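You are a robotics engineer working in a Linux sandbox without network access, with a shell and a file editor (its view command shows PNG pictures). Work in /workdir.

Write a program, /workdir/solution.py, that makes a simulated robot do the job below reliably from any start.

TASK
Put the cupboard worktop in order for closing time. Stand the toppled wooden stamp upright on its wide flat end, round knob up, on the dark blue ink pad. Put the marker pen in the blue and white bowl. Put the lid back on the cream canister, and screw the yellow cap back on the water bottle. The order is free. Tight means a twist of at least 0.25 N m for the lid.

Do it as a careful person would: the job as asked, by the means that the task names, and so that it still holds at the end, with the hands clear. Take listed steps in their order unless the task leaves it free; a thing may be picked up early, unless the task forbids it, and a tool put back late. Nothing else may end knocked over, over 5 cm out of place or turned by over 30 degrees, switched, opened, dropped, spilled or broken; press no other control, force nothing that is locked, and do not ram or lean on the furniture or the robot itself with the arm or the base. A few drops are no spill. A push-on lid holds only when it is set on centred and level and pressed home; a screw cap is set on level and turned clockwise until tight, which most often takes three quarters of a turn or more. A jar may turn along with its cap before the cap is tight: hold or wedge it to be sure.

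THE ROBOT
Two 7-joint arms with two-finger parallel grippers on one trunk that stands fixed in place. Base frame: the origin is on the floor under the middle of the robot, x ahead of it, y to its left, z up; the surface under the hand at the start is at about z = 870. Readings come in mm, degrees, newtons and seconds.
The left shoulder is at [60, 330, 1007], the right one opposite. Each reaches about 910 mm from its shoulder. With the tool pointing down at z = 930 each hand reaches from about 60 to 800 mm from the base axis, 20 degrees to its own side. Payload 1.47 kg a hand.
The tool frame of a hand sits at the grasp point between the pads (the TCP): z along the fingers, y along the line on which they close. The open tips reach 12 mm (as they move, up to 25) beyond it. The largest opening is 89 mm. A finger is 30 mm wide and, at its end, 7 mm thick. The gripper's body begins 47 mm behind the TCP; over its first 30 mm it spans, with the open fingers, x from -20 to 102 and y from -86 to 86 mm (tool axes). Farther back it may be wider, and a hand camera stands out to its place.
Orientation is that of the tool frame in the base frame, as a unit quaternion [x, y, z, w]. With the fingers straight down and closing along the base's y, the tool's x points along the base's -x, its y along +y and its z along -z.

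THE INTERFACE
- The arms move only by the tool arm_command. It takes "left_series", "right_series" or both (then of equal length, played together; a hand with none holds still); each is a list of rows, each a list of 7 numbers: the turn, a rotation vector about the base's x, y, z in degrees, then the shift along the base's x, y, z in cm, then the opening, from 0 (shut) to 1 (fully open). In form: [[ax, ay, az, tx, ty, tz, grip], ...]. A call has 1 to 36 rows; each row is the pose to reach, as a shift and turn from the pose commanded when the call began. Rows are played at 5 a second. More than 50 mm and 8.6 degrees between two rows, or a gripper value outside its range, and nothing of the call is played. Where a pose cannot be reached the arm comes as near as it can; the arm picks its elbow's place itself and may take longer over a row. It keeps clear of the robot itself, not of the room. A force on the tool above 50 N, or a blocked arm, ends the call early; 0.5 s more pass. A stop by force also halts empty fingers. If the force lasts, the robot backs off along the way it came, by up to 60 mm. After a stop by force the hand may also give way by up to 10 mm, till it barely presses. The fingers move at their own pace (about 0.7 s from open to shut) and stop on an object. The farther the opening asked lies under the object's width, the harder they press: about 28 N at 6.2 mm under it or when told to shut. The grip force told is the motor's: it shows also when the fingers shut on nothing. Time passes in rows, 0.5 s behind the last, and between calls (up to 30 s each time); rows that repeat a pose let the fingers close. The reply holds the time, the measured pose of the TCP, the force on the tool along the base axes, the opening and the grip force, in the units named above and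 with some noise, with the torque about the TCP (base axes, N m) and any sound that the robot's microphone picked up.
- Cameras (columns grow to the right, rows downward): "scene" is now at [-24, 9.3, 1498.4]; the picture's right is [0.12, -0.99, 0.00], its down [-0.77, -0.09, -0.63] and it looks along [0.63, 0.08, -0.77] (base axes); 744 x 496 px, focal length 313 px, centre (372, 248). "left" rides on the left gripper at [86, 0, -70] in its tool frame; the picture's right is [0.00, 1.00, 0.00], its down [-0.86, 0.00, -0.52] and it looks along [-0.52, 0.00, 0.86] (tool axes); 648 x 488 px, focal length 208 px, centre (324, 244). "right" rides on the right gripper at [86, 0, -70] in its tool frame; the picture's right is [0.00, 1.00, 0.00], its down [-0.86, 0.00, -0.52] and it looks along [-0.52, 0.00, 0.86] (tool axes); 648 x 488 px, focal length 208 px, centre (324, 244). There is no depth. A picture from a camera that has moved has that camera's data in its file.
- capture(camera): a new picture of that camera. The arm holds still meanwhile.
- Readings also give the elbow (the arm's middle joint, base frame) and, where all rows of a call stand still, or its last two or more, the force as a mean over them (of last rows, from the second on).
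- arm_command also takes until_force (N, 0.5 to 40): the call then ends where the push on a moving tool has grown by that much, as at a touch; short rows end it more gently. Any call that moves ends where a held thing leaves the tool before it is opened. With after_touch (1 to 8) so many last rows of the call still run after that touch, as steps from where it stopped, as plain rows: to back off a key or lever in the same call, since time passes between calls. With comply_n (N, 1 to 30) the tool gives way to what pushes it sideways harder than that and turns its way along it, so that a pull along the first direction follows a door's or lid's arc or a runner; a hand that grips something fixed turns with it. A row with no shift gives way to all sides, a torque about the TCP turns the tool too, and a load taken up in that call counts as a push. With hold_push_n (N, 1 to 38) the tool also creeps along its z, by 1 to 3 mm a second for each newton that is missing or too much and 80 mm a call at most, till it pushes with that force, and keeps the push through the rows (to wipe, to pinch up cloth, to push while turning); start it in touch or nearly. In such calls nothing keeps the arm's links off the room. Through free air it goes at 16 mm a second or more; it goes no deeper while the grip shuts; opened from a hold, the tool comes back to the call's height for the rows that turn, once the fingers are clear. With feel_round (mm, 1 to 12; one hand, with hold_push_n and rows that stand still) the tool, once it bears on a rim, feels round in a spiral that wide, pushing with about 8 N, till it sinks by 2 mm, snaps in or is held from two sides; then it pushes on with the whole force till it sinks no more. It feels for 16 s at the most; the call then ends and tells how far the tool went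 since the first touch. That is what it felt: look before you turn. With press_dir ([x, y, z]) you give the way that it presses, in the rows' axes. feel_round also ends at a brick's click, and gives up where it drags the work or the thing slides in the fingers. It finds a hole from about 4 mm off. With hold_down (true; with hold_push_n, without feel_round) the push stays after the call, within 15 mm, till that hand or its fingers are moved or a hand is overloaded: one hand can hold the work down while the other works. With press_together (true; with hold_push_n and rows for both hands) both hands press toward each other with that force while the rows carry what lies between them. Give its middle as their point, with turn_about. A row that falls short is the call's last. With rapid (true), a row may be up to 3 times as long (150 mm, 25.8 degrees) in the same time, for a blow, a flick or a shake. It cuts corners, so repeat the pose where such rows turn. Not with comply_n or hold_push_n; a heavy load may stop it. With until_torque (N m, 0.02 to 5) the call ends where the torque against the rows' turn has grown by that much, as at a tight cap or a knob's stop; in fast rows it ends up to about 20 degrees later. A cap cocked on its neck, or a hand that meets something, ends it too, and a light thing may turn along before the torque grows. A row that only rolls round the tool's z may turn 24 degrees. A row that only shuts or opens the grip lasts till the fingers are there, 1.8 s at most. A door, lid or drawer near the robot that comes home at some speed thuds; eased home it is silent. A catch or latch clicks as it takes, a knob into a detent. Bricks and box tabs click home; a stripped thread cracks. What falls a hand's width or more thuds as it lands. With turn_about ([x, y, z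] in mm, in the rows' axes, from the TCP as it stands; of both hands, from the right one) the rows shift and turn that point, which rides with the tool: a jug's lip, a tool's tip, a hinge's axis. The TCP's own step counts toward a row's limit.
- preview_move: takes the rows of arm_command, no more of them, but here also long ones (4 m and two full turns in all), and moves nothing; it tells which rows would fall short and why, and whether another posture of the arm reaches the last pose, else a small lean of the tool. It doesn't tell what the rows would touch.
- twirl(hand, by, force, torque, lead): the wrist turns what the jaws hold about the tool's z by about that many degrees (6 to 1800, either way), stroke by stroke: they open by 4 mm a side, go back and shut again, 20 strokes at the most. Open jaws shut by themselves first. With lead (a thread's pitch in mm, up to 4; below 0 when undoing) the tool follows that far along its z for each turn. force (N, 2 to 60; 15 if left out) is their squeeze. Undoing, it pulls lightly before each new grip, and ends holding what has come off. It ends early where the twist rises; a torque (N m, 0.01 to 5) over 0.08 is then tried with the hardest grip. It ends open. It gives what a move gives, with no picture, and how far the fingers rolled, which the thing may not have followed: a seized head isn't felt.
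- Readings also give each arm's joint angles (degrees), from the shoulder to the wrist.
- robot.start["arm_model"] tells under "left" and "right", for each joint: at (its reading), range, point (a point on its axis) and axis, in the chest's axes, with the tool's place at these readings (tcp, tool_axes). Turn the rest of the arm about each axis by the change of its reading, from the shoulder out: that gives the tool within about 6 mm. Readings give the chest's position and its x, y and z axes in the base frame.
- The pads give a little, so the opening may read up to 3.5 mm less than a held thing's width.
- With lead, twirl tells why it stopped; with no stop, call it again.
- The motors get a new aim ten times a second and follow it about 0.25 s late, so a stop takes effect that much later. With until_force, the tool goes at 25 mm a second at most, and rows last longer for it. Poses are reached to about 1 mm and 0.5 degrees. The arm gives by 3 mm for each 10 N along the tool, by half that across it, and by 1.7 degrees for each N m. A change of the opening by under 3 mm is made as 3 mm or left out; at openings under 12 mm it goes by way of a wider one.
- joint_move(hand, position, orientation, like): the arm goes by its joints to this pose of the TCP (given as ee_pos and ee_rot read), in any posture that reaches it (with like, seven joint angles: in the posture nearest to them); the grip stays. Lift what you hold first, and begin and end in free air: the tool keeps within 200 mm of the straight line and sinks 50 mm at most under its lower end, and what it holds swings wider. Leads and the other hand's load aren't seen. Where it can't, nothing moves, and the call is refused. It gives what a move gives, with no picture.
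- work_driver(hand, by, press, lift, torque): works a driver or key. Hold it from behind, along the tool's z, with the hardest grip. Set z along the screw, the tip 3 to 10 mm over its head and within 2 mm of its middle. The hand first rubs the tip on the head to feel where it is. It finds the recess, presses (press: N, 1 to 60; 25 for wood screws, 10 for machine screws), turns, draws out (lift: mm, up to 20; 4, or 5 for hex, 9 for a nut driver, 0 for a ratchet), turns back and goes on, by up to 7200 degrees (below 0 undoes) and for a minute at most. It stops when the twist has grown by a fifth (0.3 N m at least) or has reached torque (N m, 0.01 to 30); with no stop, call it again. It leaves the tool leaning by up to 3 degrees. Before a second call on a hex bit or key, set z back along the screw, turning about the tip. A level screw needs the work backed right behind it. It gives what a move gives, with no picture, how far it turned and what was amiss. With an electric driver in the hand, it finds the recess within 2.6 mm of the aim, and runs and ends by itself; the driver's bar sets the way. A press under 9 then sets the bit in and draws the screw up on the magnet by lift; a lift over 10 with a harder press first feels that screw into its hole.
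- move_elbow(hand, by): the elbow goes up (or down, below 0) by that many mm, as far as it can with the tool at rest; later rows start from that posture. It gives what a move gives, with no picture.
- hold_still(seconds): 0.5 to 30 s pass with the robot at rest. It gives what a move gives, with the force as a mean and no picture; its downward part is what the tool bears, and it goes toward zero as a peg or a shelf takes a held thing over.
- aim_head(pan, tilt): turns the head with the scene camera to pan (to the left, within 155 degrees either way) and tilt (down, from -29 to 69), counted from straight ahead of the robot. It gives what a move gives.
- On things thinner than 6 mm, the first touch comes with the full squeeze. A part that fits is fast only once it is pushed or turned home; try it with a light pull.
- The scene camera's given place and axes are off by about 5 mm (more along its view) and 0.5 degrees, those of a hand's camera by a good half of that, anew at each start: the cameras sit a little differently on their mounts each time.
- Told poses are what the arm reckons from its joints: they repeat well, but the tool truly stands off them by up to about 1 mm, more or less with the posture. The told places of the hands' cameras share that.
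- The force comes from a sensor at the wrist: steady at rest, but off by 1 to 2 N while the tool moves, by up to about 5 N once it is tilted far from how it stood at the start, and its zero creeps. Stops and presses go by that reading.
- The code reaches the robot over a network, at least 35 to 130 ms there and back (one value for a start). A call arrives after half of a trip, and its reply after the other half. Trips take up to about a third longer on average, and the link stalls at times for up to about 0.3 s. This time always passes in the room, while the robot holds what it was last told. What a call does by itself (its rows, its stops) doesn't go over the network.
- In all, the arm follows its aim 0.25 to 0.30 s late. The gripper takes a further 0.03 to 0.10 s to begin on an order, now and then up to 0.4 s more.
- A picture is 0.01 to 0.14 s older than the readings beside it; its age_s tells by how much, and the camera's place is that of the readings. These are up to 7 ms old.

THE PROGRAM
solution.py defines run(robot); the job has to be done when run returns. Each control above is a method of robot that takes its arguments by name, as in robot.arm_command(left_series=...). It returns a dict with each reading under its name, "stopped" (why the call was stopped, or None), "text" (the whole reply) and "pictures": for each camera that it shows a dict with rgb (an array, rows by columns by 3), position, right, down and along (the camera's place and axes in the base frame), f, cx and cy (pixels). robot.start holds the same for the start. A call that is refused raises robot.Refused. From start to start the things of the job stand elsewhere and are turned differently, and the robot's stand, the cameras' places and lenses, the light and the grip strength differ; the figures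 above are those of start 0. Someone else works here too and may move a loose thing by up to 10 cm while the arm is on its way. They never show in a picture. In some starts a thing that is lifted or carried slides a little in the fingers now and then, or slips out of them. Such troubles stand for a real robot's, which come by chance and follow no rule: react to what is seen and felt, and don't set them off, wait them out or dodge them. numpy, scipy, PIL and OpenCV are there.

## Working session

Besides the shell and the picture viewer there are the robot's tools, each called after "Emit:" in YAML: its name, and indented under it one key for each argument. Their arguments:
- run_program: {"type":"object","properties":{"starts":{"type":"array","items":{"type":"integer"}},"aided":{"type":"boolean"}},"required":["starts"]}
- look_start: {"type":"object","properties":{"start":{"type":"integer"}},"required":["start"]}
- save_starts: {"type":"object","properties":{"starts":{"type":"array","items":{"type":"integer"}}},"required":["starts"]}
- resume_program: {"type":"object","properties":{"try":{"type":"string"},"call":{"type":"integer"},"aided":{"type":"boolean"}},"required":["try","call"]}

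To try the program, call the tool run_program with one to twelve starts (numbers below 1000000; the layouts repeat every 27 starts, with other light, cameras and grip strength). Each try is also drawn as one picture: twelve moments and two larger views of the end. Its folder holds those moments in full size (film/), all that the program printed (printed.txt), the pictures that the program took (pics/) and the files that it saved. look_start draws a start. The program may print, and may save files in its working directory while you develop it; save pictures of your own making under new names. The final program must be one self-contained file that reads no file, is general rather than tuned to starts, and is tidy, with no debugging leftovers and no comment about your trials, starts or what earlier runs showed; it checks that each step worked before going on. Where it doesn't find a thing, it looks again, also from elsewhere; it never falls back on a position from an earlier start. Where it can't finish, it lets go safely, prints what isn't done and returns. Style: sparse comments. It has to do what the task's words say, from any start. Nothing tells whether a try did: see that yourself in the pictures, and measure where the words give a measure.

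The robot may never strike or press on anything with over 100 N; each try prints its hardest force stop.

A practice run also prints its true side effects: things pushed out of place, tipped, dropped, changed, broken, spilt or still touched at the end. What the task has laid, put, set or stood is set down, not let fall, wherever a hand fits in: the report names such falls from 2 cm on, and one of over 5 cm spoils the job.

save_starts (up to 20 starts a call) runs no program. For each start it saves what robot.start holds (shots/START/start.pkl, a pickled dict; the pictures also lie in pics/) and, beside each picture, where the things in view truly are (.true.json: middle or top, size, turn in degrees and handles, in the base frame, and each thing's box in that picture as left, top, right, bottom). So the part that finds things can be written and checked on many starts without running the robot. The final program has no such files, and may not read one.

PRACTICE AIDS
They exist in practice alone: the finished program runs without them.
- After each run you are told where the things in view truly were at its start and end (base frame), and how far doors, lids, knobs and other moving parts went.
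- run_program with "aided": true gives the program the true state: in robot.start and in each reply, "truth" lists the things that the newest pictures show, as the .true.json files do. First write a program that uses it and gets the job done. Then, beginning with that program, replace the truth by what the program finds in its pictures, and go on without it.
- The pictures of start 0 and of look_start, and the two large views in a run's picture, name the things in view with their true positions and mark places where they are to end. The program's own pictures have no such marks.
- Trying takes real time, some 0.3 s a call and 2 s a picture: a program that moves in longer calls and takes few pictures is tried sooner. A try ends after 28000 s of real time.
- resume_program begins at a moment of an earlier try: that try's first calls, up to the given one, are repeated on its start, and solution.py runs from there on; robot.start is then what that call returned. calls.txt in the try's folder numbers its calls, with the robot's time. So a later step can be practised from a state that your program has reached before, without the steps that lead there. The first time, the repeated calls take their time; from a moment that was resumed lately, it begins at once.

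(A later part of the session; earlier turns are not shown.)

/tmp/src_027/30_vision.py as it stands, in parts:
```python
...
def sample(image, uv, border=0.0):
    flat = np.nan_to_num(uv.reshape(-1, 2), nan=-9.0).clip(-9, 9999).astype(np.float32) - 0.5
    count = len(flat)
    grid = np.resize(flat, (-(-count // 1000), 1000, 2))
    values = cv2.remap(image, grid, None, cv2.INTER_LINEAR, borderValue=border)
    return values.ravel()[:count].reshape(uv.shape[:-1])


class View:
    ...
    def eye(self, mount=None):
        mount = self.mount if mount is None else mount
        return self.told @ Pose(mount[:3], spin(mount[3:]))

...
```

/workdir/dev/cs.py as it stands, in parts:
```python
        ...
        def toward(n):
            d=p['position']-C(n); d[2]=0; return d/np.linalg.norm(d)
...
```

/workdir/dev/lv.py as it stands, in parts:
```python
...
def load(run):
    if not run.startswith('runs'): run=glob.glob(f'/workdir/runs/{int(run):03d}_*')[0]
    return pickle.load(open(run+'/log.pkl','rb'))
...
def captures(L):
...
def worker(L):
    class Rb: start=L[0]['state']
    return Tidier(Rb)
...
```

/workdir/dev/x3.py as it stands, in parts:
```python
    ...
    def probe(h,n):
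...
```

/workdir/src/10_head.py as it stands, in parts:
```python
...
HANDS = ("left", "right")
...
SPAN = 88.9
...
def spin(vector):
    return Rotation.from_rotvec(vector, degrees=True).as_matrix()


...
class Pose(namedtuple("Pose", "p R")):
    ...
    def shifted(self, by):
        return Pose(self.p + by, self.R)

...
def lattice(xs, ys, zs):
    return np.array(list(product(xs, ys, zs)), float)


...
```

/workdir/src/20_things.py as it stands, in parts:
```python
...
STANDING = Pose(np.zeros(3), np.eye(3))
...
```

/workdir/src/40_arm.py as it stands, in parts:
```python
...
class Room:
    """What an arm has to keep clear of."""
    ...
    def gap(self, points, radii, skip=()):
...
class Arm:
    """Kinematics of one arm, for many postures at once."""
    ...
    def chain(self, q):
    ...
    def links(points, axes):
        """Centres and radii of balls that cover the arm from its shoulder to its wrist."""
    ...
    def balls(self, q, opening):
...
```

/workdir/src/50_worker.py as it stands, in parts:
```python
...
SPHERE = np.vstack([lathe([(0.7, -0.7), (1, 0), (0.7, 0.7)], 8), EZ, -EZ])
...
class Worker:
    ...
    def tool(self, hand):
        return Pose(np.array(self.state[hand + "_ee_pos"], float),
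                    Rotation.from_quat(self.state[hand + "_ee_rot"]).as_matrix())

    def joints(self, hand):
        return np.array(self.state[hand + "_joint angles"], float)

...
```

View /tmp/m.png

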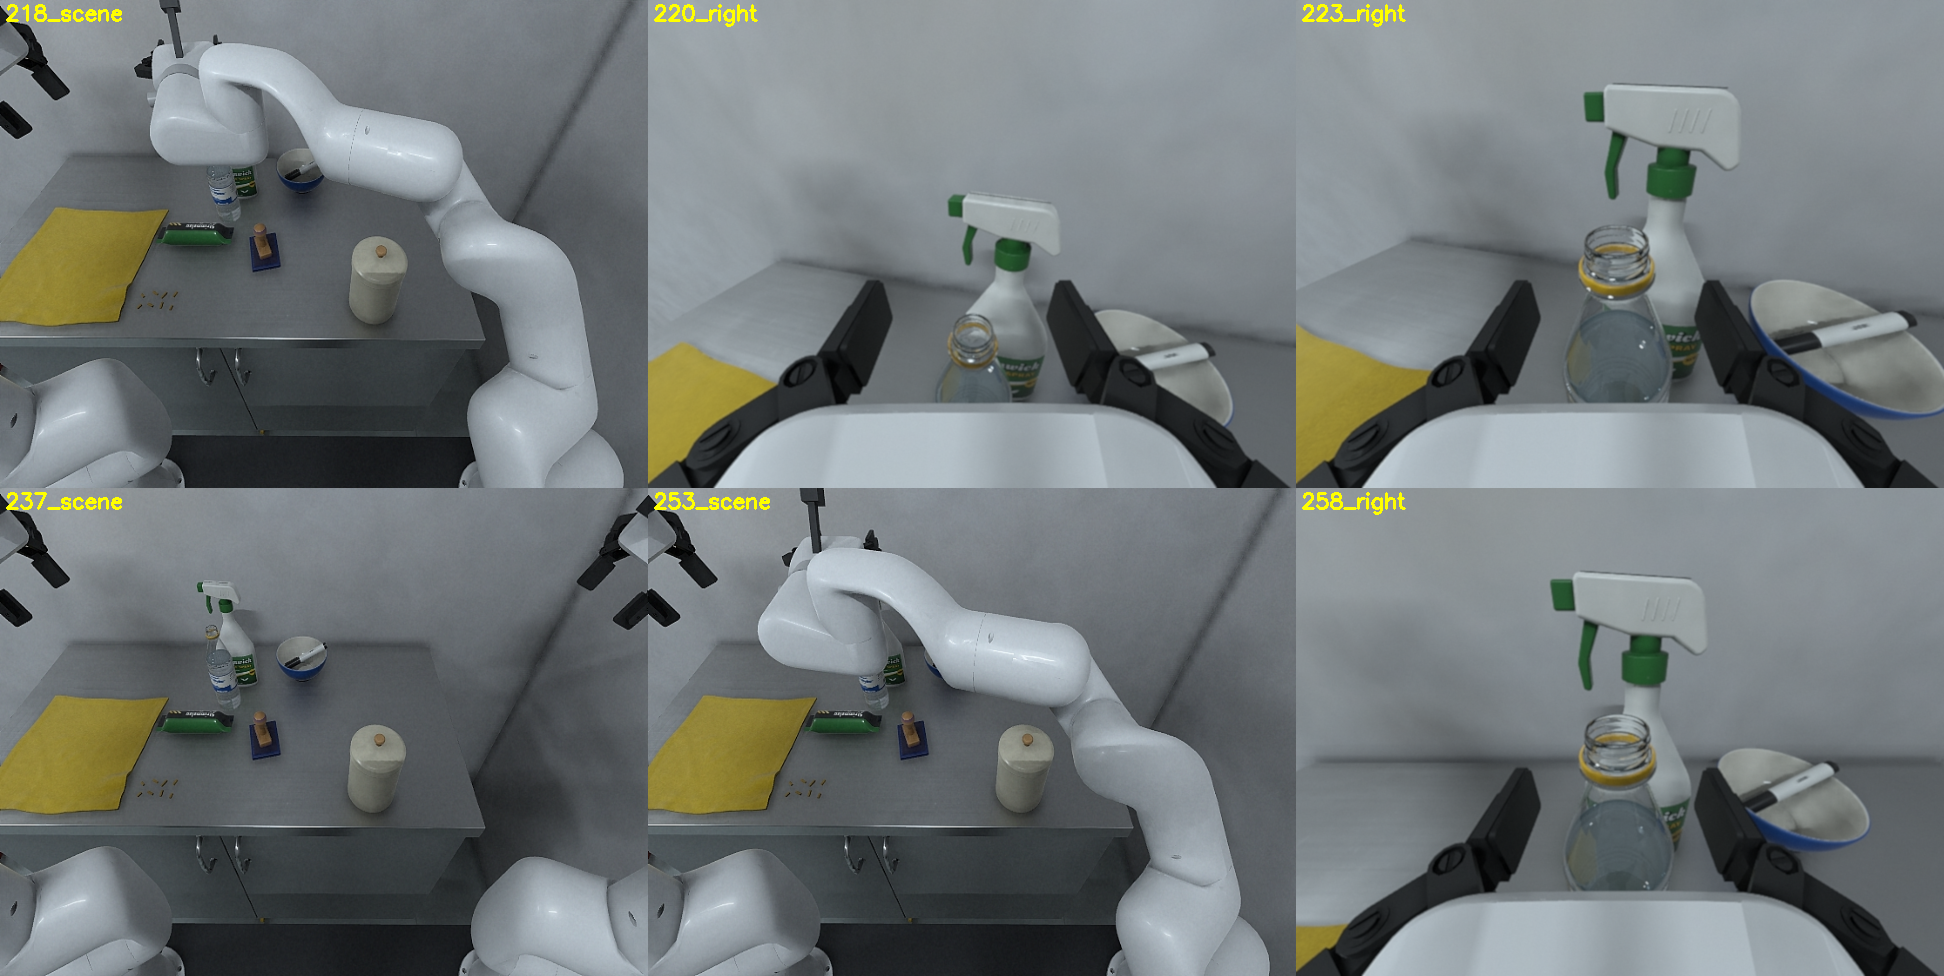

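```bash
cd /workdir && cp solution.py /tmp/sol_v035.py && cat > solution.py <<'E'
import pickle
def run(robot):
    s = dict(robot.start)
    print(s.get("text"))
    r = robot.hold_still(seconds=0.5)
    pickle.dump((s, r), open("probe.pkl", "wb"))
E
```

```text
(no output)
```

Emit:
resume_program:
  try: "035_start201"
  call: 199
  aided: true

```text
start 201: the program ran to its end; ended at 386 s after 1 calls; force stops 0; side effects: water/cap on the floor; gram tin/cap is still touched; water is still touched; picture: runs/036_start201/film.png
truly, at the start (base frame, mm): rubber stamp middle [419.0, 315.0, 886.0], turned 100.0 degrees; ink pad middle [511.0, 150.0, 876.0], turned -167.0 degrees; water bottle middle [635.0, 263.0, 976.0], turned -113.0 degrees; canister middle [382.0, -114.0, 937.0], turned 111.0 degrees; marker pen middle [405.0, -7.0, 879.0], turned -168.0 degrees; cereal bowl middle [752.0, 64.0, 904.0], turned 69.0 degrees; lid middle [400.0, 77.0, 876.0], turned 90.0 degrees; lid middle [620.0, -123.0, 892.0], turned 90.0 degrees; sev crumb middle [369.0, 368.0, 872.0], turned 180.0 degrees; spray bottle trigger middle [720.0, 284.0, 1095.0], turned to -0.0 degrees (shut 0.0, open 20.0); sev crumb middle [393.0, 370.0, 872.0], turned 149.0 degrees
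truly, at the end (base frame, mm): rubber stamp middle [510.0, 152.0, 922.0], turned 23.0 degrees; ink pad middle [511.0, 150.0, 876.0], turned -167.0 degrees; water bottle middle [631.0, 295.0, 989.0], turned -116.0 degrees; canister middle [381.0, -110.0, 937.0], turned 111.0 degrees; marker pen middle [757.0, 54.0, 924.0], turned 105.0 degrees; cereal bowl middle [752.0, 64.0, 904.0], turned 69.0 degrees; spray bottle middle [720.0, 248.0, 1005.0], turned -90.0 degrees; spray bottle trigger middle [720.0, 284.0, 1095.0], turned to -0.0 degrees (shut 0.0, open 20.0); roll of bin bags middle [544.0, 330.0, 896.0], turned 90.0 degrees; microfibre cloth middle [485.0, 610.0, 873.0], its own corners [[648.0, 441.0, 873.0], [653.0, 764.0, 873.0], [329.0, 771.0, 874.0], [332.0, 450.0, 873.0]], 100% lying open
truly, parts that move: spray bottle trigger turns from 0 (shut) to 20 (open) degrees: -0 at the start, -0 to -0 on the way, -0 at the end; right store cupboard door turns from 0 (shut) to 108 (open) degrees: 0 at the start, 0 to 0 on the way, 0 at the end; left store cupboard door turns from 0 (shut) to 108 (open) degrees: 0 at the start, 0 to 0 on the way, 0 at the end
time: 384.4
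left_ee_pos: [419.1, 420.1, 1270.3]
left_ee_rot: [0.696, 0.692, -0.134, 0.135]
left_force: [0.1, 0.6, 0.4]
left_wrist_torque: [-0.06, 0.01, 0.0]
left_opening: 88.9
left_finger_force: 0.1
left_joint angles: [-28.1, -1.5, -0.9, 68.2, 22.7, 122.2, 71.3]
left_elbow: [99.2, 352.0, 1300.9]
right_ee_pos: [630.7, 293.6, 994.1]
right_ee_rot: [0.699, 0.076, 0.707, -0.078]
right_force: [0.4, -0.4, -3.9]
right_wrist_torque: [0.03, -0.01, 0.03]
right_opening: 60.0
right_finger_force: 27.9
right_joint angles: [35.8, 62.8, 40.0, 62.8, -141.2, 64.6, 116.5]
right_elbow: [266.1, -139.1, 1105.0]
right joints allow a turn about the tool's z of: [80.0, -300.0]
the right forearm leant on something, up to 58 N
chest position: [0.0, -0.1, 1007.2]
chest axes: [[1.0, 0.0001, 0.0001], [-0.0001, 1.0, 0.0], [-0.0001, 0.0, 1.0]]
head pan, tilt: [0.0, 48.0]
hardest press of base, trunk or arm so far: 57 N
stops so far: 1
stopped in row 3 (right hand): the arm was blocked (forearm on something outside); the commanded pose is now the measured one
```

```bash
cd /workdir && cp /tmp/sol_v035.py solution.py && cat dev/rs.py | head -60; cat > /tmp/a.py <<'E'
import sys,pickle,numpy as np
sys.path.insert(0,'/workdir')
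import solution as S
from solution import *
s,r=pickle.load(open('/workdir/runs/036_start201/probe.pkl','rb'))
print(s.keys())
chest=Pose(np.array(s["chest position"]),np.array(s["chest axes"]).T)
arm=Arm(s['arm_model']['right'],chest)
q=np.array([s['right_joint angles']])
tcp,R,pts,ax=arm.chain(q)
np.set_printoptions(precision=1,suppress=True)
print(tcp,pts[0]); print(ax[0].round(2))
c,rad=arm.links(pts,ax)
room=Room({'canister':STANDING.shifted([381,-110,870]),'lid':STANDING.shifted([381,-110,992])})
print(np.c_[c[0],rad,room.gap(c[0],rad)])
E
python3 /tmp/a.py
```

```text
import sys; sys.path.insert(0,'/workdir/dev')
from lv import *
def restore(L,n=None):
    calls=[e for e in L if e['kind']=='call']; e=calls[-1 if n is None else n-1]
    w=worker(L); w.state.update(e['state']); w.sightings=dict.fromkeys(HANDS,1); w.mounts=e['mounts']
    w.at={k:P(v) for k,v in e['at'].items()}; w.loads={h:Load(l[1],P(l[2]),l[3],None) for h,l in e['loads'].items()}
    w.aims={h:w.tool(h) for h in HANDS}; w.wall=max(740,w.at['bowl'].p[0]+75)
    return w,e
if __name__=='__main__':
  for run in ('runs/015_start0','runs/015_start8'):
    L=load(run); w,e=restore(L); h=list(w.loads)[0]
    task=parking(h)._replace(load=carried(*w.loads[h][:2])); way=w.plan(h,task); q=w.joints(h)
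    print(q,way.posture,way.cost,way.lead[0].p,way.lead[1].p)
    path=q+np.linspace(0,1,16)[:,None]*(way.posture-q); tcp,R=w.arms[h].chain(path)[:2]
    print(np.linalg.norm(tcp-np.linspace(tcp[0],tcp[-1],16),axis=1).max(),tcp[:,2].min(),np.degrees(np.arccos(-R[:,2,2])))
    n,e,nxt=captures(L)[-1]; w,e=restore(L,n); v,w=getview(L,e,None,w); v=w.past_loads(v)
    p,qq=fit({'bowl':w.at['bowl']},[v],(30,30,0,0,0,0)); print(p['bowl'].p,qq,score('bowl',p['bowl'],[v]),[support([c],p['bowl'].p[None],np.eye(3)[None],[v]) for c in KINDS['bowl'].cues])
  L=load('runs/015_start2'); V=[]
  for n,e,nxt in captures(L)[:5]:
    w,_=restore(L,20); V.append(getview(L,e,None,w)[0])
  w,_=restore(L,20)
  for k,p in w.at.items(): print(k,np.round(score(k,p,V),2),support(KINDS[k].cues,p.p[None],p.R[None],V).T*100)
dict_keys(['stopped', 'text', 'time', 'left_ee_pos', 'left_ee_rot', 'left_force', 'left_wrist_torque', 'left_opening', 'left_finger_force', 'left_joint angles', 'left_elbow', 'right_ee_pos', 'right_ee_rot', 'right_force', 'right_wrist_torque', 'right_opening', 'right_finger_force', 'right_joint angles', 'right_elbow', "right joints allow a turn about the tool's z of", 'the right forearm leant on something, up to 58 N', 'chest position', 'chest axes', 'head pan, tilt', 'hardest press of base, trunk or arm so far', 'stops so far', 'stopped in row 3 (right hand)', 'truth', 'pictures', 'arm_model'])
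[[630.9 293.4 994.1]] [[  60.  -330.1 1007.2]
 [  60.  -330.1 1007.2]
 [ 271.4 -177.6 1141.2]
 [ 266.6 -139.5 1105.4]
 [ 404.4  173.3 1025. ]
 [ 404.4  173.3 1025. ]
 [ 484.7  260.9  992.3]]
[[-0.   0.   1. ]
 [-0.6  0.8 -0. ]
 [ 0.7  0.5  0.5]
 [-0.7  0.5  0.6]
 [ 0.2  0.9 -0.4]
 [ 0.1 -0.4 -0.9]
 [ 1.   0.2  0. ]]
[[  60.  -330.1 1007.2   80.   184.8]
 [ 132.3 -263.4 1041.6   75.   162.5]
 [ 204.6 -196.7 1076.    72.    80.4]
 [ 266.6 -139.5 1105.4   72.    36.1]
 [ 334.8  -74.9 1136.5   56.    55. ]
 [ 351.8  -14.4 1109.3   52.    50.3]
 [ 368.8   46.2 1082.1   52.    67.9]
 [ 385.8  106.7 1054.9   54.   111.2]
 [ 401.2  186.3 1051.9   48.   195.5]
 [ 407.6  160.4  998.2   48.   167.7]]
```

View /workdir/runs/036_start201/film.png

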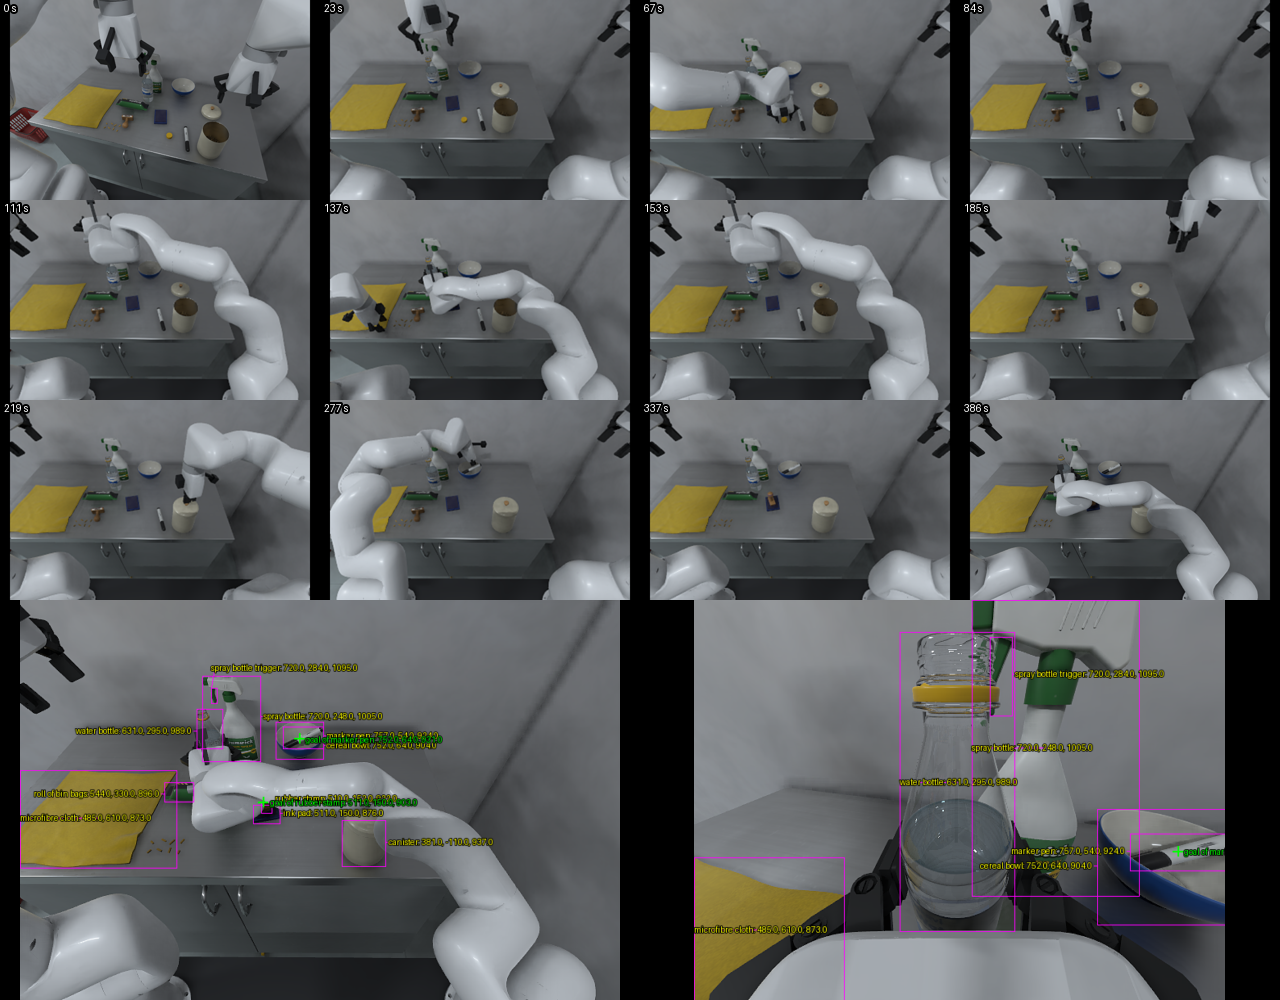

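```bash
cd /workdir && sed -n 1,60p dev/lv.py; ls runs | grep -c . ; ls runs/*/log.pkl | wc -l; python3 - <<'E'
import pickle
s,r=pickle.load(open('/workdir/runs/036_start201/probe.pkl','rb'))
for h in ('left','right'):
    print(h); 
    for k,v in s['arm_model'][h].items(): print(' ',k,v)
E
```

```text
"""lv.py RUN [t|e|p idx...]  timeline / errors / pictures"""
from vt import *
def load(run):
    if not run.startswith('runs'): run=glob.glob(f'/workdir/runs/{int(run):03d}_*')[0]
    return pickle.load(open(run+'/log.pkl','rb'))
def P(x): return Pose(x[1],x[2])
def captures(L):
    out=[]; n=0
    for i,e in enumerate(L):
        if e['kind']=='call':
            n+=1
            if e['pics']:
                nxt=next((x for x in L[i+1:] if x['kind']=='call' and not x['pics']),None) or [x for x in L if 'at' in x][-1]
                out.append((n,e,nxt))
    return out
def worker(L):
    class Rb: start=L[0]['state']
    return Tidier(Rb)
def getview(L,e,mounts=None,w=None):
    w=w or worker(L); w.state.update(e['state']); cam,pic=next(iter(e['pics'].items())); pic={**pic,'rgb':cv2.imdecode(pic['rgb'],1)}
    if mounts is not None: w.mounts=mounts
    v=w.view(cam,pic); v.rgb=pic['rgb']; return v,w
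def truth(tr):
    out={}
    for t in tr or []:
        n=t['name']
        if n=='lid': n='cap' if t['size'][0]<50 else 'lid'
        else: n={v:k for k,v in NM.items()}.get(n,n)
        out[n]=t
    return out
MID={'cap':6.6,'bottle':106.5,'canister':67.5,'lid':22,'pad':6.5,'bowl':34,'pen':0,'stamp':39,'spray':135,'roll':26}
def timeline(L,lo=0,hi=9999):
    n=0; T={}; cpu=0
    for e in L:
        if e['kind']=='call':
            n+=1; r=e['reply']; a=e['args']; T.update(truth(r.get('truth'))); dc=e['cpu']-cpu; cpu=e['cpu']; s=e['state']
            if not lo<=n<=hi: continue
            h=a.get('hand') or ('left' if 'left_series' in a else 'right' if 'right_series' in a else None)
            o=f"{n:3d} t{r.get('time',0):6.1f} "+(f'[cpu {dc:.0f}] ' if dc>1.5 else '')+e['control'][:7]+' '+a.get('camera','')
            if h:
                s=e['state']; o+=f"{h[0]} {s[h+'_ee_pos']} F{s[h+'_force']} op{s[h+'_opening']} "+' '.join(f'{k}={v}' for k,v in a.items() if k in('until_force','hold_push_n','feel_round','until_torque','by'))
            extra={k:v for k,v in r.items() if k not in('truth','text','time','taken') and not k.startswith(('left','right','chest','head','stopped'))}
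            print(o,(r.get('stopped') or '')[:90],extra or '')
        elif lo<=n<=hi:
            if e['kind']=='trouble': print('      TROUBLE',e['fn'],e['text'])
            elif e['kind']=='in' and e['fn'] not in('locate','measure_load','refresh','survey'): print('   >',e['fn'],*e['args'])
            elif e['kind']=='out':
                def err(name,pose):
                    c=pose(EZ*MID[name]); return f"{name} {c}"+(f" err {c-np.array(T[name]['centre'])}" if name in T else '')
                if e['fn']=='locate' and e['args'][0] in e['at']: print('      located',err(e['args'][0],P(e['at'][e['args'][0]])))
                if e['fn']=='measure_load' and e['args'][0] in e['loads']:
                    h=e['args'][0]; l=e['loads'][h]; g=P(l[2]); tool=Pose(np.array(s[h+'_ee_pos']),Rotation.from_quat(s[h+'_ee_rot']).as_matrix())
                    print('      load',g.p,Rotation.from_matrix(g.R).as_rotvec(degrees=True),err(l[1],tool@g),'lean %.1f'%(tool@g).lean,T.get(l[1],{}).get('tilt',''))
                if e['fn']=='get_ready':
                    for k,v in e['at'].items(): print('      ',err(k,P(v)))
                    print('      ',{k:np.round(v,2).tolist() for k,v in e['mounts'].items()})
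def pictures(L,ix,scale=0.7,cols=3,plain=False):
    ims=[];tags=[]
    for n,e,nxt in captures(L):
        if n in ix or not ix:
131
104
left
  at [78.54, -26.44, -30.93, 82.34, -15.28, 119.89, -137.41]
  range [[-175.0, 175.0], [-116.0, 118.0], [-175.0, 175.0], [-3.0, 181.0], [-175.0, 175.0], [-95.0, 178.0], [-175.0, 175.0]]
  point [[60.0, 330.0, 0.0], [60.0, 330.0, 0.0], [34.1, 457.9, 262.4], [68.5, 423.7, 282.4], [273.7, 263.0, 517.7], [273.7, 263.0, 517.7], [329.6, 211.6, 420.7]]
  axis [[0.0, 0.0, -1.0], [0.9801, 0.1986, 0.0], [0.0884, -0.4364, -0.8954], [0.7492, 0.6215, -0.2289], [-0.6387, 0.5867, -0.4978], [0.6766, 0.7363, -0.0003], [0.0007, -0.0002, 1.0]]
  slides [False, False, False, False, False, False, False]
  tcp [329.5, 211.6, 270.9]
  tool_axes [[-1.0, -0.0002, 0.0007], [-0.0002, 1.0, 0.0002], [-0.0007, 0.0002, -1.0]]
right
  at [60.3, -17.68, -20.9, 95.8, -6.31, 100.92, -140.8]
  range [[-175.0, 175.0], [-116.0, 118.0], [-175.0, 175.0], [-3.0, 181.0], [-175.0, 175.0], [-95.0, 178.0], [-175.0, 175.0]]
  point [[60.0, -330.0, 0.0], [60.0, -330.0, 0.0], [15.9, -407.3, 279.2], [55.3, -376.0, 294.1], [310.7, -179.3, 433.4], [310.7, -179.3, 433.4], [369.4, -131.5, 336.2]]
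  axis [[0.0, 0.0, 1.0], [-0.8686, 0.4955, 0.0], [-0.1504, -0.2638, 0.9528], [-0.643, 0.7581, 0.1083], [0.7623, 0.62, 0.186], [-0.631, 0.7758, 0.0003], [-0.0029, -0.002, -1.0]]
  slides [False, False, False, False, False, False, False]
  tcp [368.9, -131.8, 186.4]
  tool_axes [[-1.0, 0.0013, 0.0029], [0.0012, 1.0, -0.002], [-0.0029, -0.002, -1.0]]
```

```bash
cd /workdir && cat > dev/carve.py <<'E'
"""visual hull of the arm links from logged scene pictures"""
import sys; sys.path.insert(0,'/workdir/dev')
from lv import *
import glob
def frames(arm,q):
    tcp,R,P_,A=arm.chain(np.array([q],float)); P_,A=P_[0],A[0]
    def fr(o,z,toward):
        z=z/np.linalg.norm(z); x=toward-z*(toward@z); x/=np.linalg.norm(x); return Pose(o,np.c_[x,np.cross(z,x),z])
    up=(P_[2]-P_[1])/np.linalg.norm(P_[2]-P_[1])
    line=A[4]*np.sum((P_[4]-P_[3])*A[4]); fw=line/np.linalg.norm(line)
    out={}
    # x along the link, z along the joint's axis
    out['L2']=fr(P_[1],A[1],up)
    out['L3']=fr(P_[3],A[3],up)
    out['L4']=fr(P_[3],A[3],fw)
    out['L5']=fr(P_[4],A[5],fw)
    out['L6']=fr(P_[4],A[5],R[0][:,2])
    return out
BOX={'L2':((-100,260),(-110,110),(-150,150)),'L3':((-200,100),(-130,130),(-140,140)),'L4':((-100,240),(-150,150),(-140,140)),'L5':((-230,90),(-100,100),(-130,130)),'L6':((-90,130),(-140,140),(-120,120))}
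ST=8.0
G={k:lattice(*[np.arange(a,b+1,ST) for a,b in v]) for k,v in BOX.items()}
if __name__=='__main__':
  acc={(h,k):np.zeros((2,len(g))) for k,g in G.items() for h in HANDS}; cnt=0
  for run in sorted(glob.glob('runs/0[23]*_start*')):
    try: L=load(run)
    except Exception: continue
    if 'arm_model' not in L[0]['state']: continue
    w=worker(L); ref=None
    for n,e,nxt in captures(L):
        if 'scene' not in e['pics']: continue
        pic=e['pics']['scene']; rgb=cv2.GaussianBlur(cv2.imdecode(pic['rgb'],1).astype(np.float32),(0,0),1.0)
        w.state.update(e['state'])
        parked=all(abs(w.tool(h).p[1])>400 and w.tool(h).p[2]>1250 for h in HANDS)
        axes=np.array([pic['right'],pic['down'],pic['along']],float).T
        m=nxt['mounts']['scene']; eye=Pose(np.array(pic['position']),Rotation.from_matrix(axes).as_matrix())@Pose(m[:3],spin(m[3:]))
        def pix(p):
            l=(p-eye.p)@eye.R; return np.array([pic['cx'],pic['cy']])+pic['f']*l[:,:2]/np.where(l[:,2:]>20,l[:,2:],np.nan)
        if parked:
            known=np.ones(rgb.shape[:2],np.uint8)
            for h in HANDS:
                for b in w.arms[h].balls(w.joints(h),SPAN):
                    uv=pix(b[:3]+(b[3]+30)*SPHERE); uv=uv[np.isfinite(uv[:,0])].clip(-3000,3000)
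                    if len(uv)>2: cv2.fillConvexPoly(known,cv2.convexHull(uv.astype(np.int32)),0)
            ref=(rgb,known.astype(np.float32)); continue
        if ref is None: continue
        ratio=np.log(rgb+8)-np.log(ref[0]+8); ratio-=np.median(ratio.reshape(-1,3),0)
        fg=((ratio.mean(2)>0.06)|(ratio.mean(2)<-0.3)|(np.ptp(ratio,axis=2)>0.12)).astype(np.uint8)
        fg=cv2.morphologyEx(fg,cv2.MORPH_OPEN,np.ones((3,3),np.uint8)); fg=cv2.morphologyEx(fg,cv2.MORPH_CLOSE,np.ones((5,5),np.uint8)).astype(np.float32)
        cnt+=1
        if cnt%150==1: cv2.imwrite(f'/tmp/fg{cnt//150}.png',np.hstack([rgb[...,::-1],np.repeat(fg[...,None]*255,3,2)]))
        for h in HANDS:
            if abs(w.tool(h).p[1])>400 and w.tool(h).p[2]>1250: continue
            for k,f in frames(w.arms[h],w.joints(h)).items():
                uv=pix(f(G[k])); kn=sample(ref[1],uv)>0.99
                acc[h,k][0]+=kn; acc[h,k][1]+=kn*sample(fg,uv)
  print(cnt); pickle.dump(acc,open('/tmp/carve.pkl','wb'))
E
time python3 dev/carve.py; ls /tmp/fg*.png
```

```text
769
/tmp/fg0.png
/tmp/fg1.png
/tmp/fg2.png
/tmp/fg3.png
/tmp/fg4.png
/tmp/fg5.png[ WARN:0@0.531] global loadsave.cpp:1063 imwrite_ Unsupported depth image for selected encoder is fallbacked to CV_8U.

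real	1m2.783s
user	1m59.028s
sys	0m1.359s
```

```bash
cd /workdir && cat > /tmp/b.py <<'E'
import sys; sys.path.insert(0,'/workdir/dev')
from carve import *
acc=pickle.load(open('/tmp/carve.pkl','rb'))
rows=[]
for k,g in G.items():
    n=sum(acc[h,k][0] for h in HANDS); f=sum(acc[h,k][1] for h in HANDS)
    fr=f/np.maximum(n,1); shape=[len(np.arange(a,b+1,ST)) for a,b in BOX[k]]
    V=(fr*(n>30)).reshape(shape); print(k,n.max(),np.percentile(fr,[50,90,97,99,100]).round(2))
    ims=[]
    for ax in (2,1,0):
        im=V.max(ax).T[::-1]; im=cv2.resize(im,None,fx=8,fy=8,interpolation=cv2.INTER_NEAREST)
        im=cv2.applyColorMap((np.clip((im-0.5)*2,0,1)*255).astype(np.uint8),cv2.COLORMAP_JET)
        c=np.zeros((330,400,3),np.uint8); c[:im.shape[0],:im.shape[1]]=im; cv2.putText(c,k+' '+['yz','xz','xy'][ax],(5,15),0,0.5,(255,255,255)); ims.append(c)
    rows.append(np.vstack(ims))
cv2.imwrite('/tmp/m.png',np.hstack(rows))
cv2.imwrite('/tmp/m2.png',cv2.resize(np.vstack([cv2.imread(f'/tmp/fg{i}.png') for i in (1,2,3)]),None,fx=.7,fy=.7))
E
python3 /tmp/b.py
```

```text
L2 617.0 [0.2 1.  1.  1.  1. ]
L3 844.0 [0.7 1.  1.  1.  1. ]
L4 851.0 [0.6 0.9 1.  1.  1. ]
L5 858.0 [0.4 0.8 1.  1.  1. ]
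L6 885.0 [0.4 0.8 0.9 1.  1. ]
```

View /tmp/m.png

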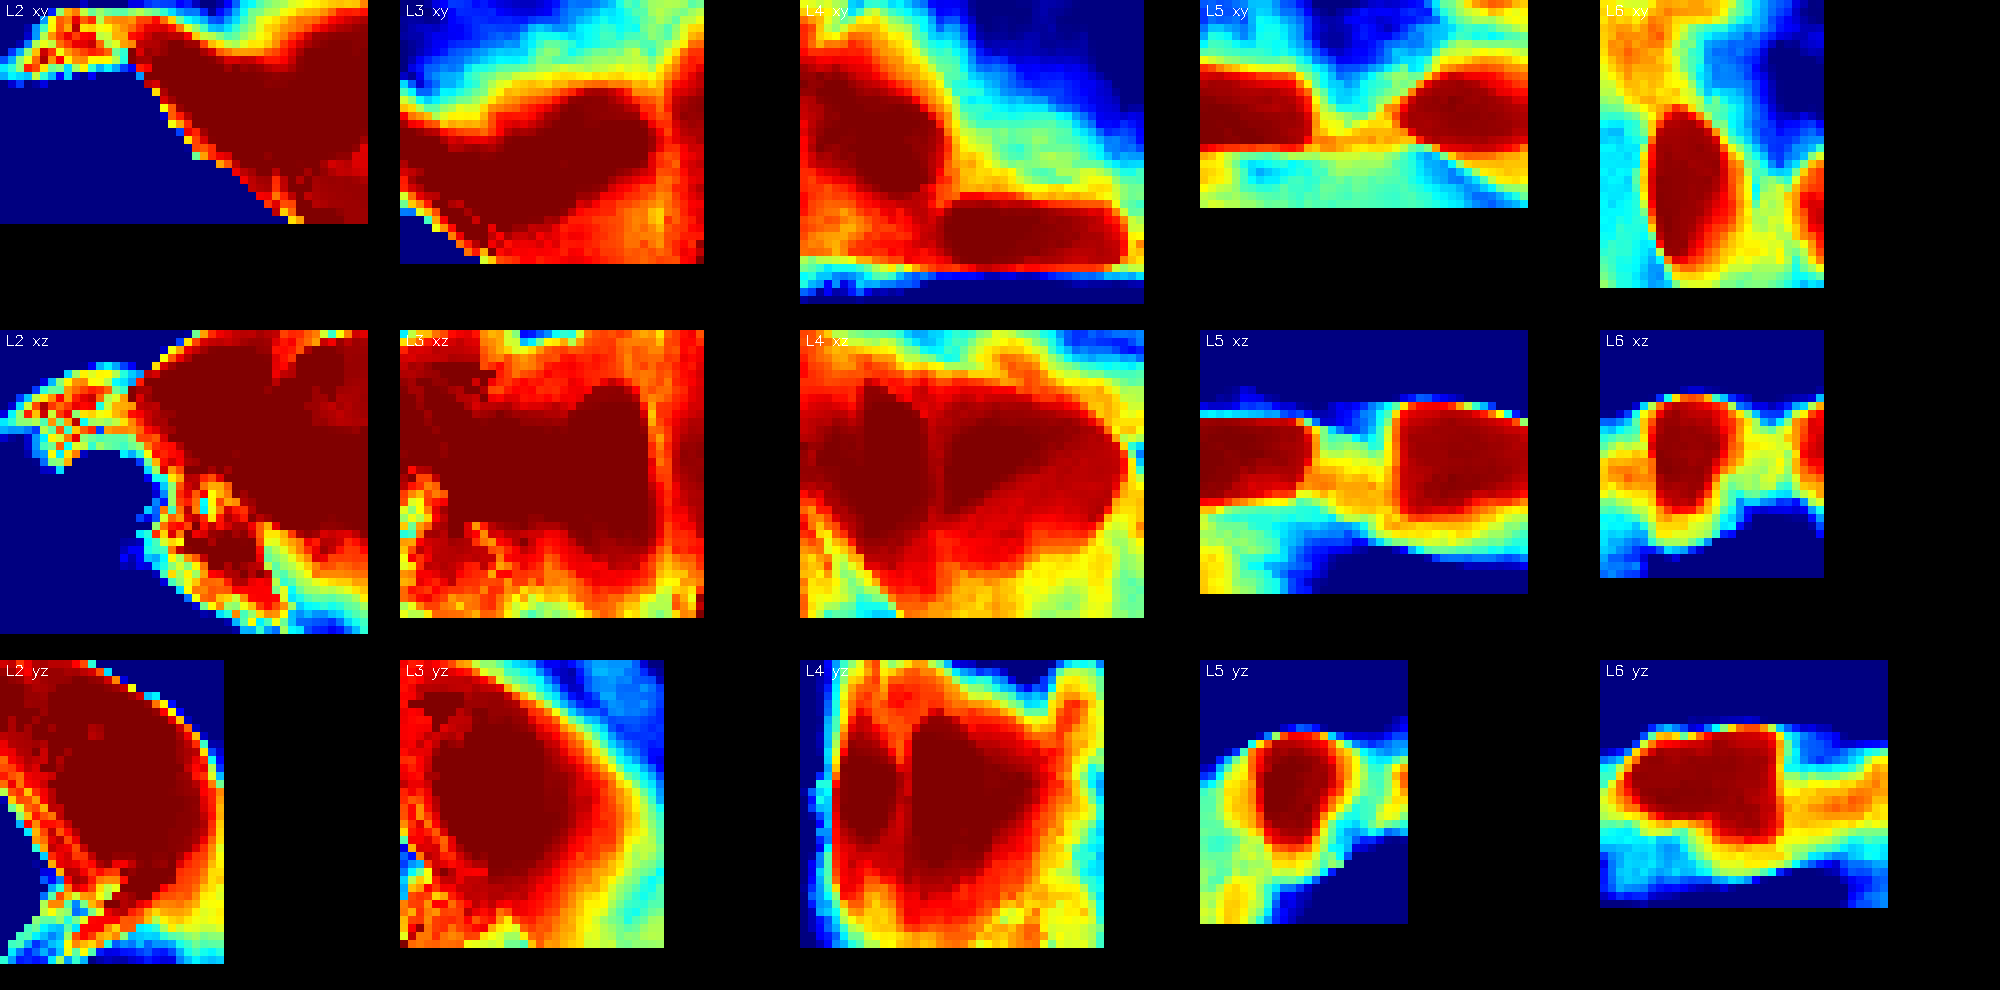

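View /tmp/m2.png

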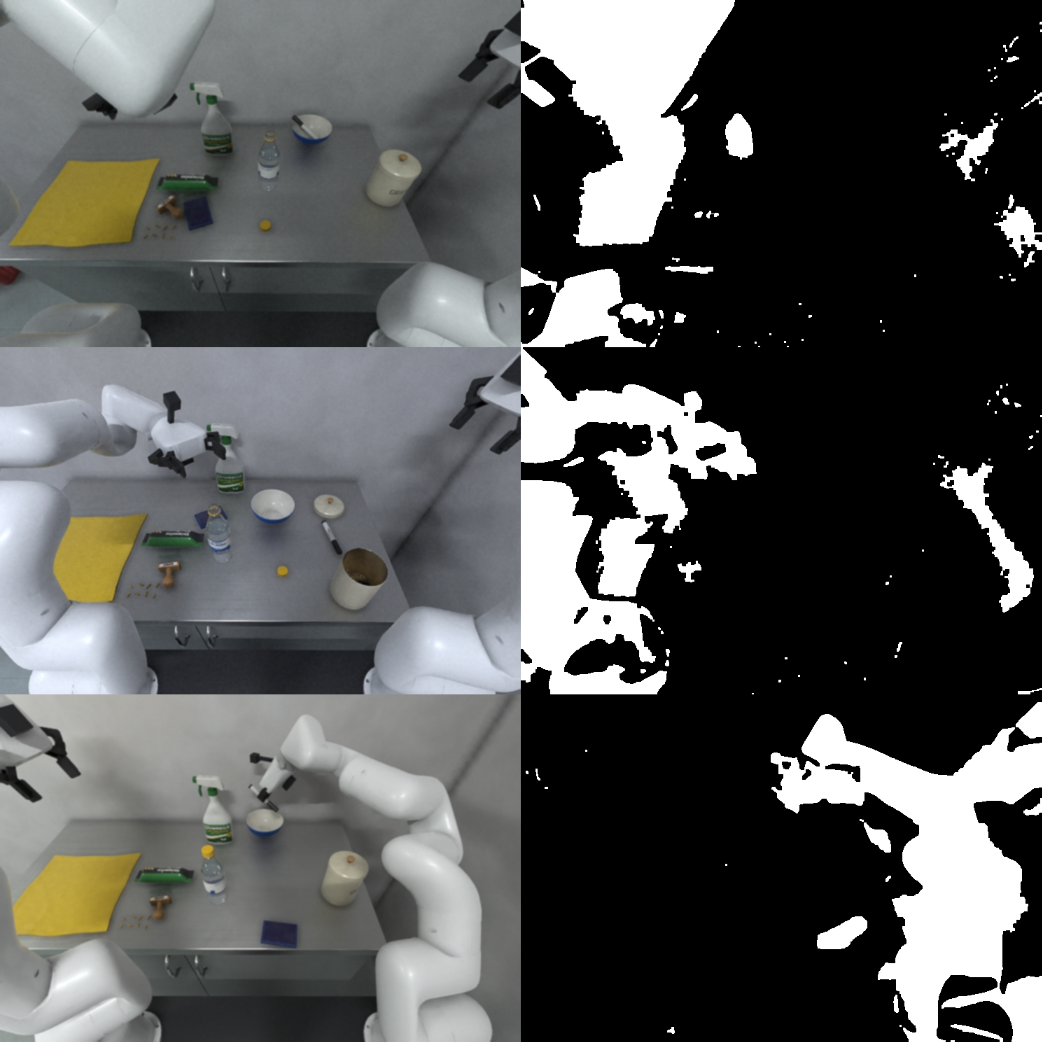

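```bash
cd /workdir && cat > /tmp/b.py <<'E'
import sys; sys.path.insert(0,'/workdir/dev')
from carve import *
acc=pickle.load(open('/tmp/carve.pkl','rb'))
rows=[]
for h in HANDS:
  for k in ('L3','L4','L5'):
    n,f=acc[h,k]
    fr=f/np.maximum(n,1); shape=[len(np.arange(a,b+1,ST)) for a,b in BOX[k]]
    V=(fr*(n>30)).reshape(shape)
    ims=[]
    for ax in (2,1,0):
        im=V.max(ax).T[::-1]; im=cv2.resize(im,None,fx=8,fy=8,interpolation=cv2.INTER_NEAREST)
        im=cv2.applyColorMap((np.clip((im-0.7)/0.3,0,1)*255).astype(np.uint8),cv2.COLORMAP_JET)
        a,b=[BOX[k][i] for i in range(3) if i!=ax]
        for t in range(-200,250,50):
            cv2.line(im,(t-a[0]+4,0),(t-a[0]+4,999),(255,255,255) if t==0 else (90,90,90)); cv2.line(im,(0,im.shape[0]-(t-b[0]+4)),(999,im.shape[0]-(t-b[0]+4)),(255,255,255) if t==0 else (90,90,90))
        c=np.zeros((320,350,3),np.uint8); c[:im.shape[0],:im.shape[1]]=im; cv2.putText(c,h+k+' '+['yz','xz','xy'][ax],(5,15),0,0.5,(255,255,255)); ims.append(c)
    rows.append(np.vstack(ims))
cv2.imwrite('/tmp/m.png',np.hstack(rows))
E
python3 /tmp/b.py
```

```text
(no output)
```

View /tmp/m.png

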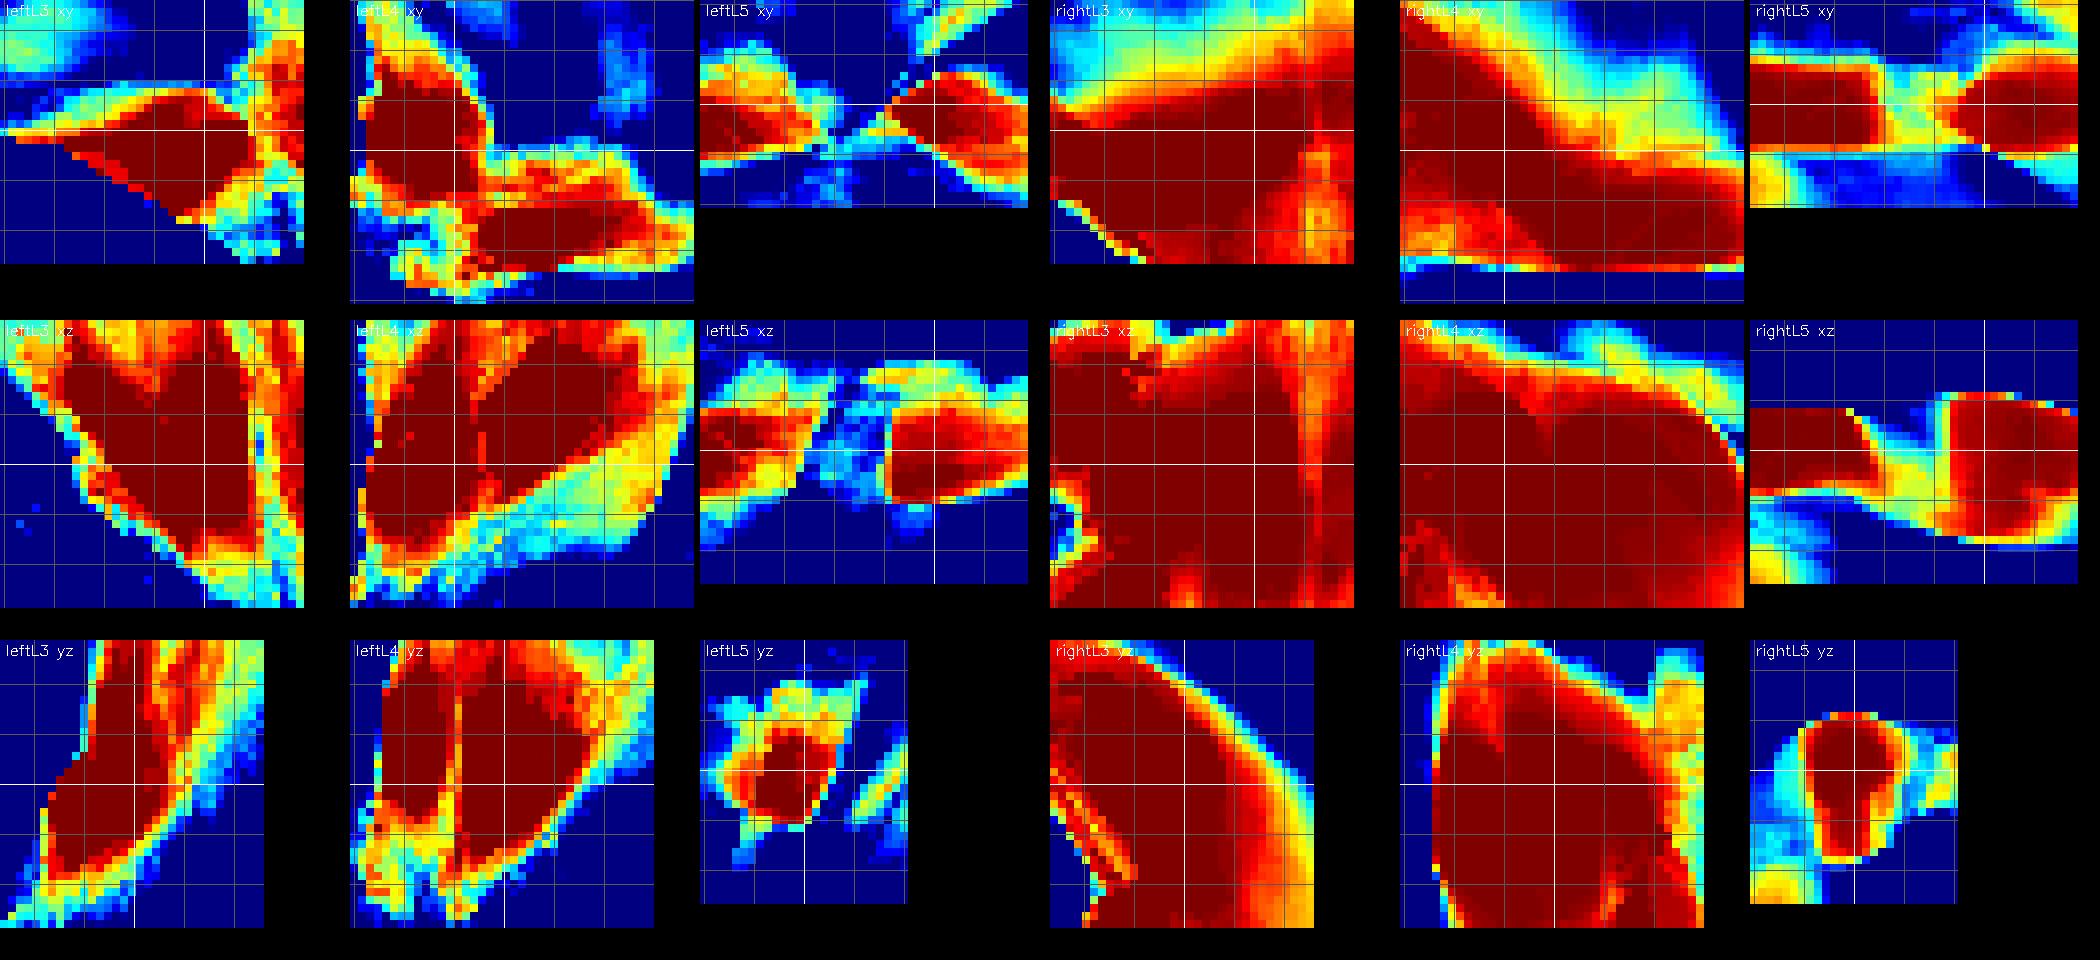

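```bash
cd /workdir && cat > /tmp/c.py <<'E'
import sys; sys.path.insert(0,'/workdir/dev')
from carve import *
def draw(pic,rgb,w,m,hands=HANDS):
    axes=np.array([pic['right'],pic['down'],pic['along']],float).T
    eye=Pose(np.array(pic['position']),Rotation.from_matrix(axes).as_matrix())@Pose(m[:3],spin(m[3:]))
    def pix(p):
        l=(p-eye.p)@eye.R; return np.array([pic['cx'],pic['cy']])+pic['f']*l[:,:2]/np.where(l[:,2:]>20,l[:,2:],np.nan)
    rng=np.random.default_rng(0); S=rng.normal(size=(300,3)); S/=np.linalg.norm(S,axis=1,keepdims=True)
    im=rgb[...,::-1].copy(); 
    def outline(balls,col):
        mask=np.zeros(im.shape[:2],np.uint8)
        for b in balls:
            uv=pix(b[:3]+b[3]*S); uv=uv[np.isfinite(uv[:,0])].clip(-3000,3000)
            if len(uv)>2: cv2.fillConvexPoly(mask,cv2.convexHull(uv.astype(np.int32)),1)
        cv2.drawContours(im,cv2.findContours(mask,cv2.RETR_LIST,cv2.CHAIN_APPROX_NONE)[0],-1,col,1)
    for h in hands:
        B=w.arms[h].balls(w.joints(h),SPAN); F=frames(w.arms[h],w.joints(h))
        ex=[np.r_[F[k](p[:3]),p[3]] for k,p in EXTRA]
        outline(list(B)+ex,(0,200,0)); outline(B,(0,0,255))
        for k in ('L4','L5'):
            uv=pix(F[k](np.array([[0,0,0],[0,0,-100.]]))); 
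            if np.isfinite(uv).all(): cv2.arrowedLine(im,tuple(uv[0].astype(int)),tuple(uv[1].astype(int)),(255,0,0),1)
    return im
EXTRA=[('L4',(0,0,-55,56)),('L4',(0,0,50,56)),('L4',(60,-45,-55,56)),('L4',(120,-70,-30,54)),('L5',(0,0,-55,42)),('L5',(-70,0,-45,42))]
rng=np.random.default_rng(int(sys.argv[1])); ims=[]
runs=sorted(glob.glob('runs/03[234]_start*')); rng.shuffle(runs)
for run in runs:
    L=load(run); w=worker(L); c=[]
    for n,e,nxt in captures(L):
        if 'scene' in e['pics']:
            w.state.update(e['state'])
            for h in HANDS:
                el=np.array(e['state'][h+'_elbow'])
                if el[0]>200 and abs(el[1])<330 and el[2]<1230: c.append((e,nxt,h))
    if not c: continue
    e,nxt,h=c[rng.integers(len(c))]
    if sum(x[0]==h for x in ims)>=3: continue
    w.state.update(e['state']); pic=e['pics']['scene']
    ims.append((h,draw(pic,cv2.imdecode(pic['rgb'],1),w,nxt['mounts']['scene'],[h])))
    if len(ims)==6: break
ims=[cv2.resize(x[1],(744,496)) for x in sorted(ims,key=lambda x:x[0])]
ims+= [np.zeros_like(ims[0])]*(6-len(ims))
cv2.imwrite('/tmp/m.png',np.vstack([np.hstack(ims[i:i+2]) for i in (0,2,4)]))
E
python3 /tmp/c.py 0
```

```text
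(no output)
```

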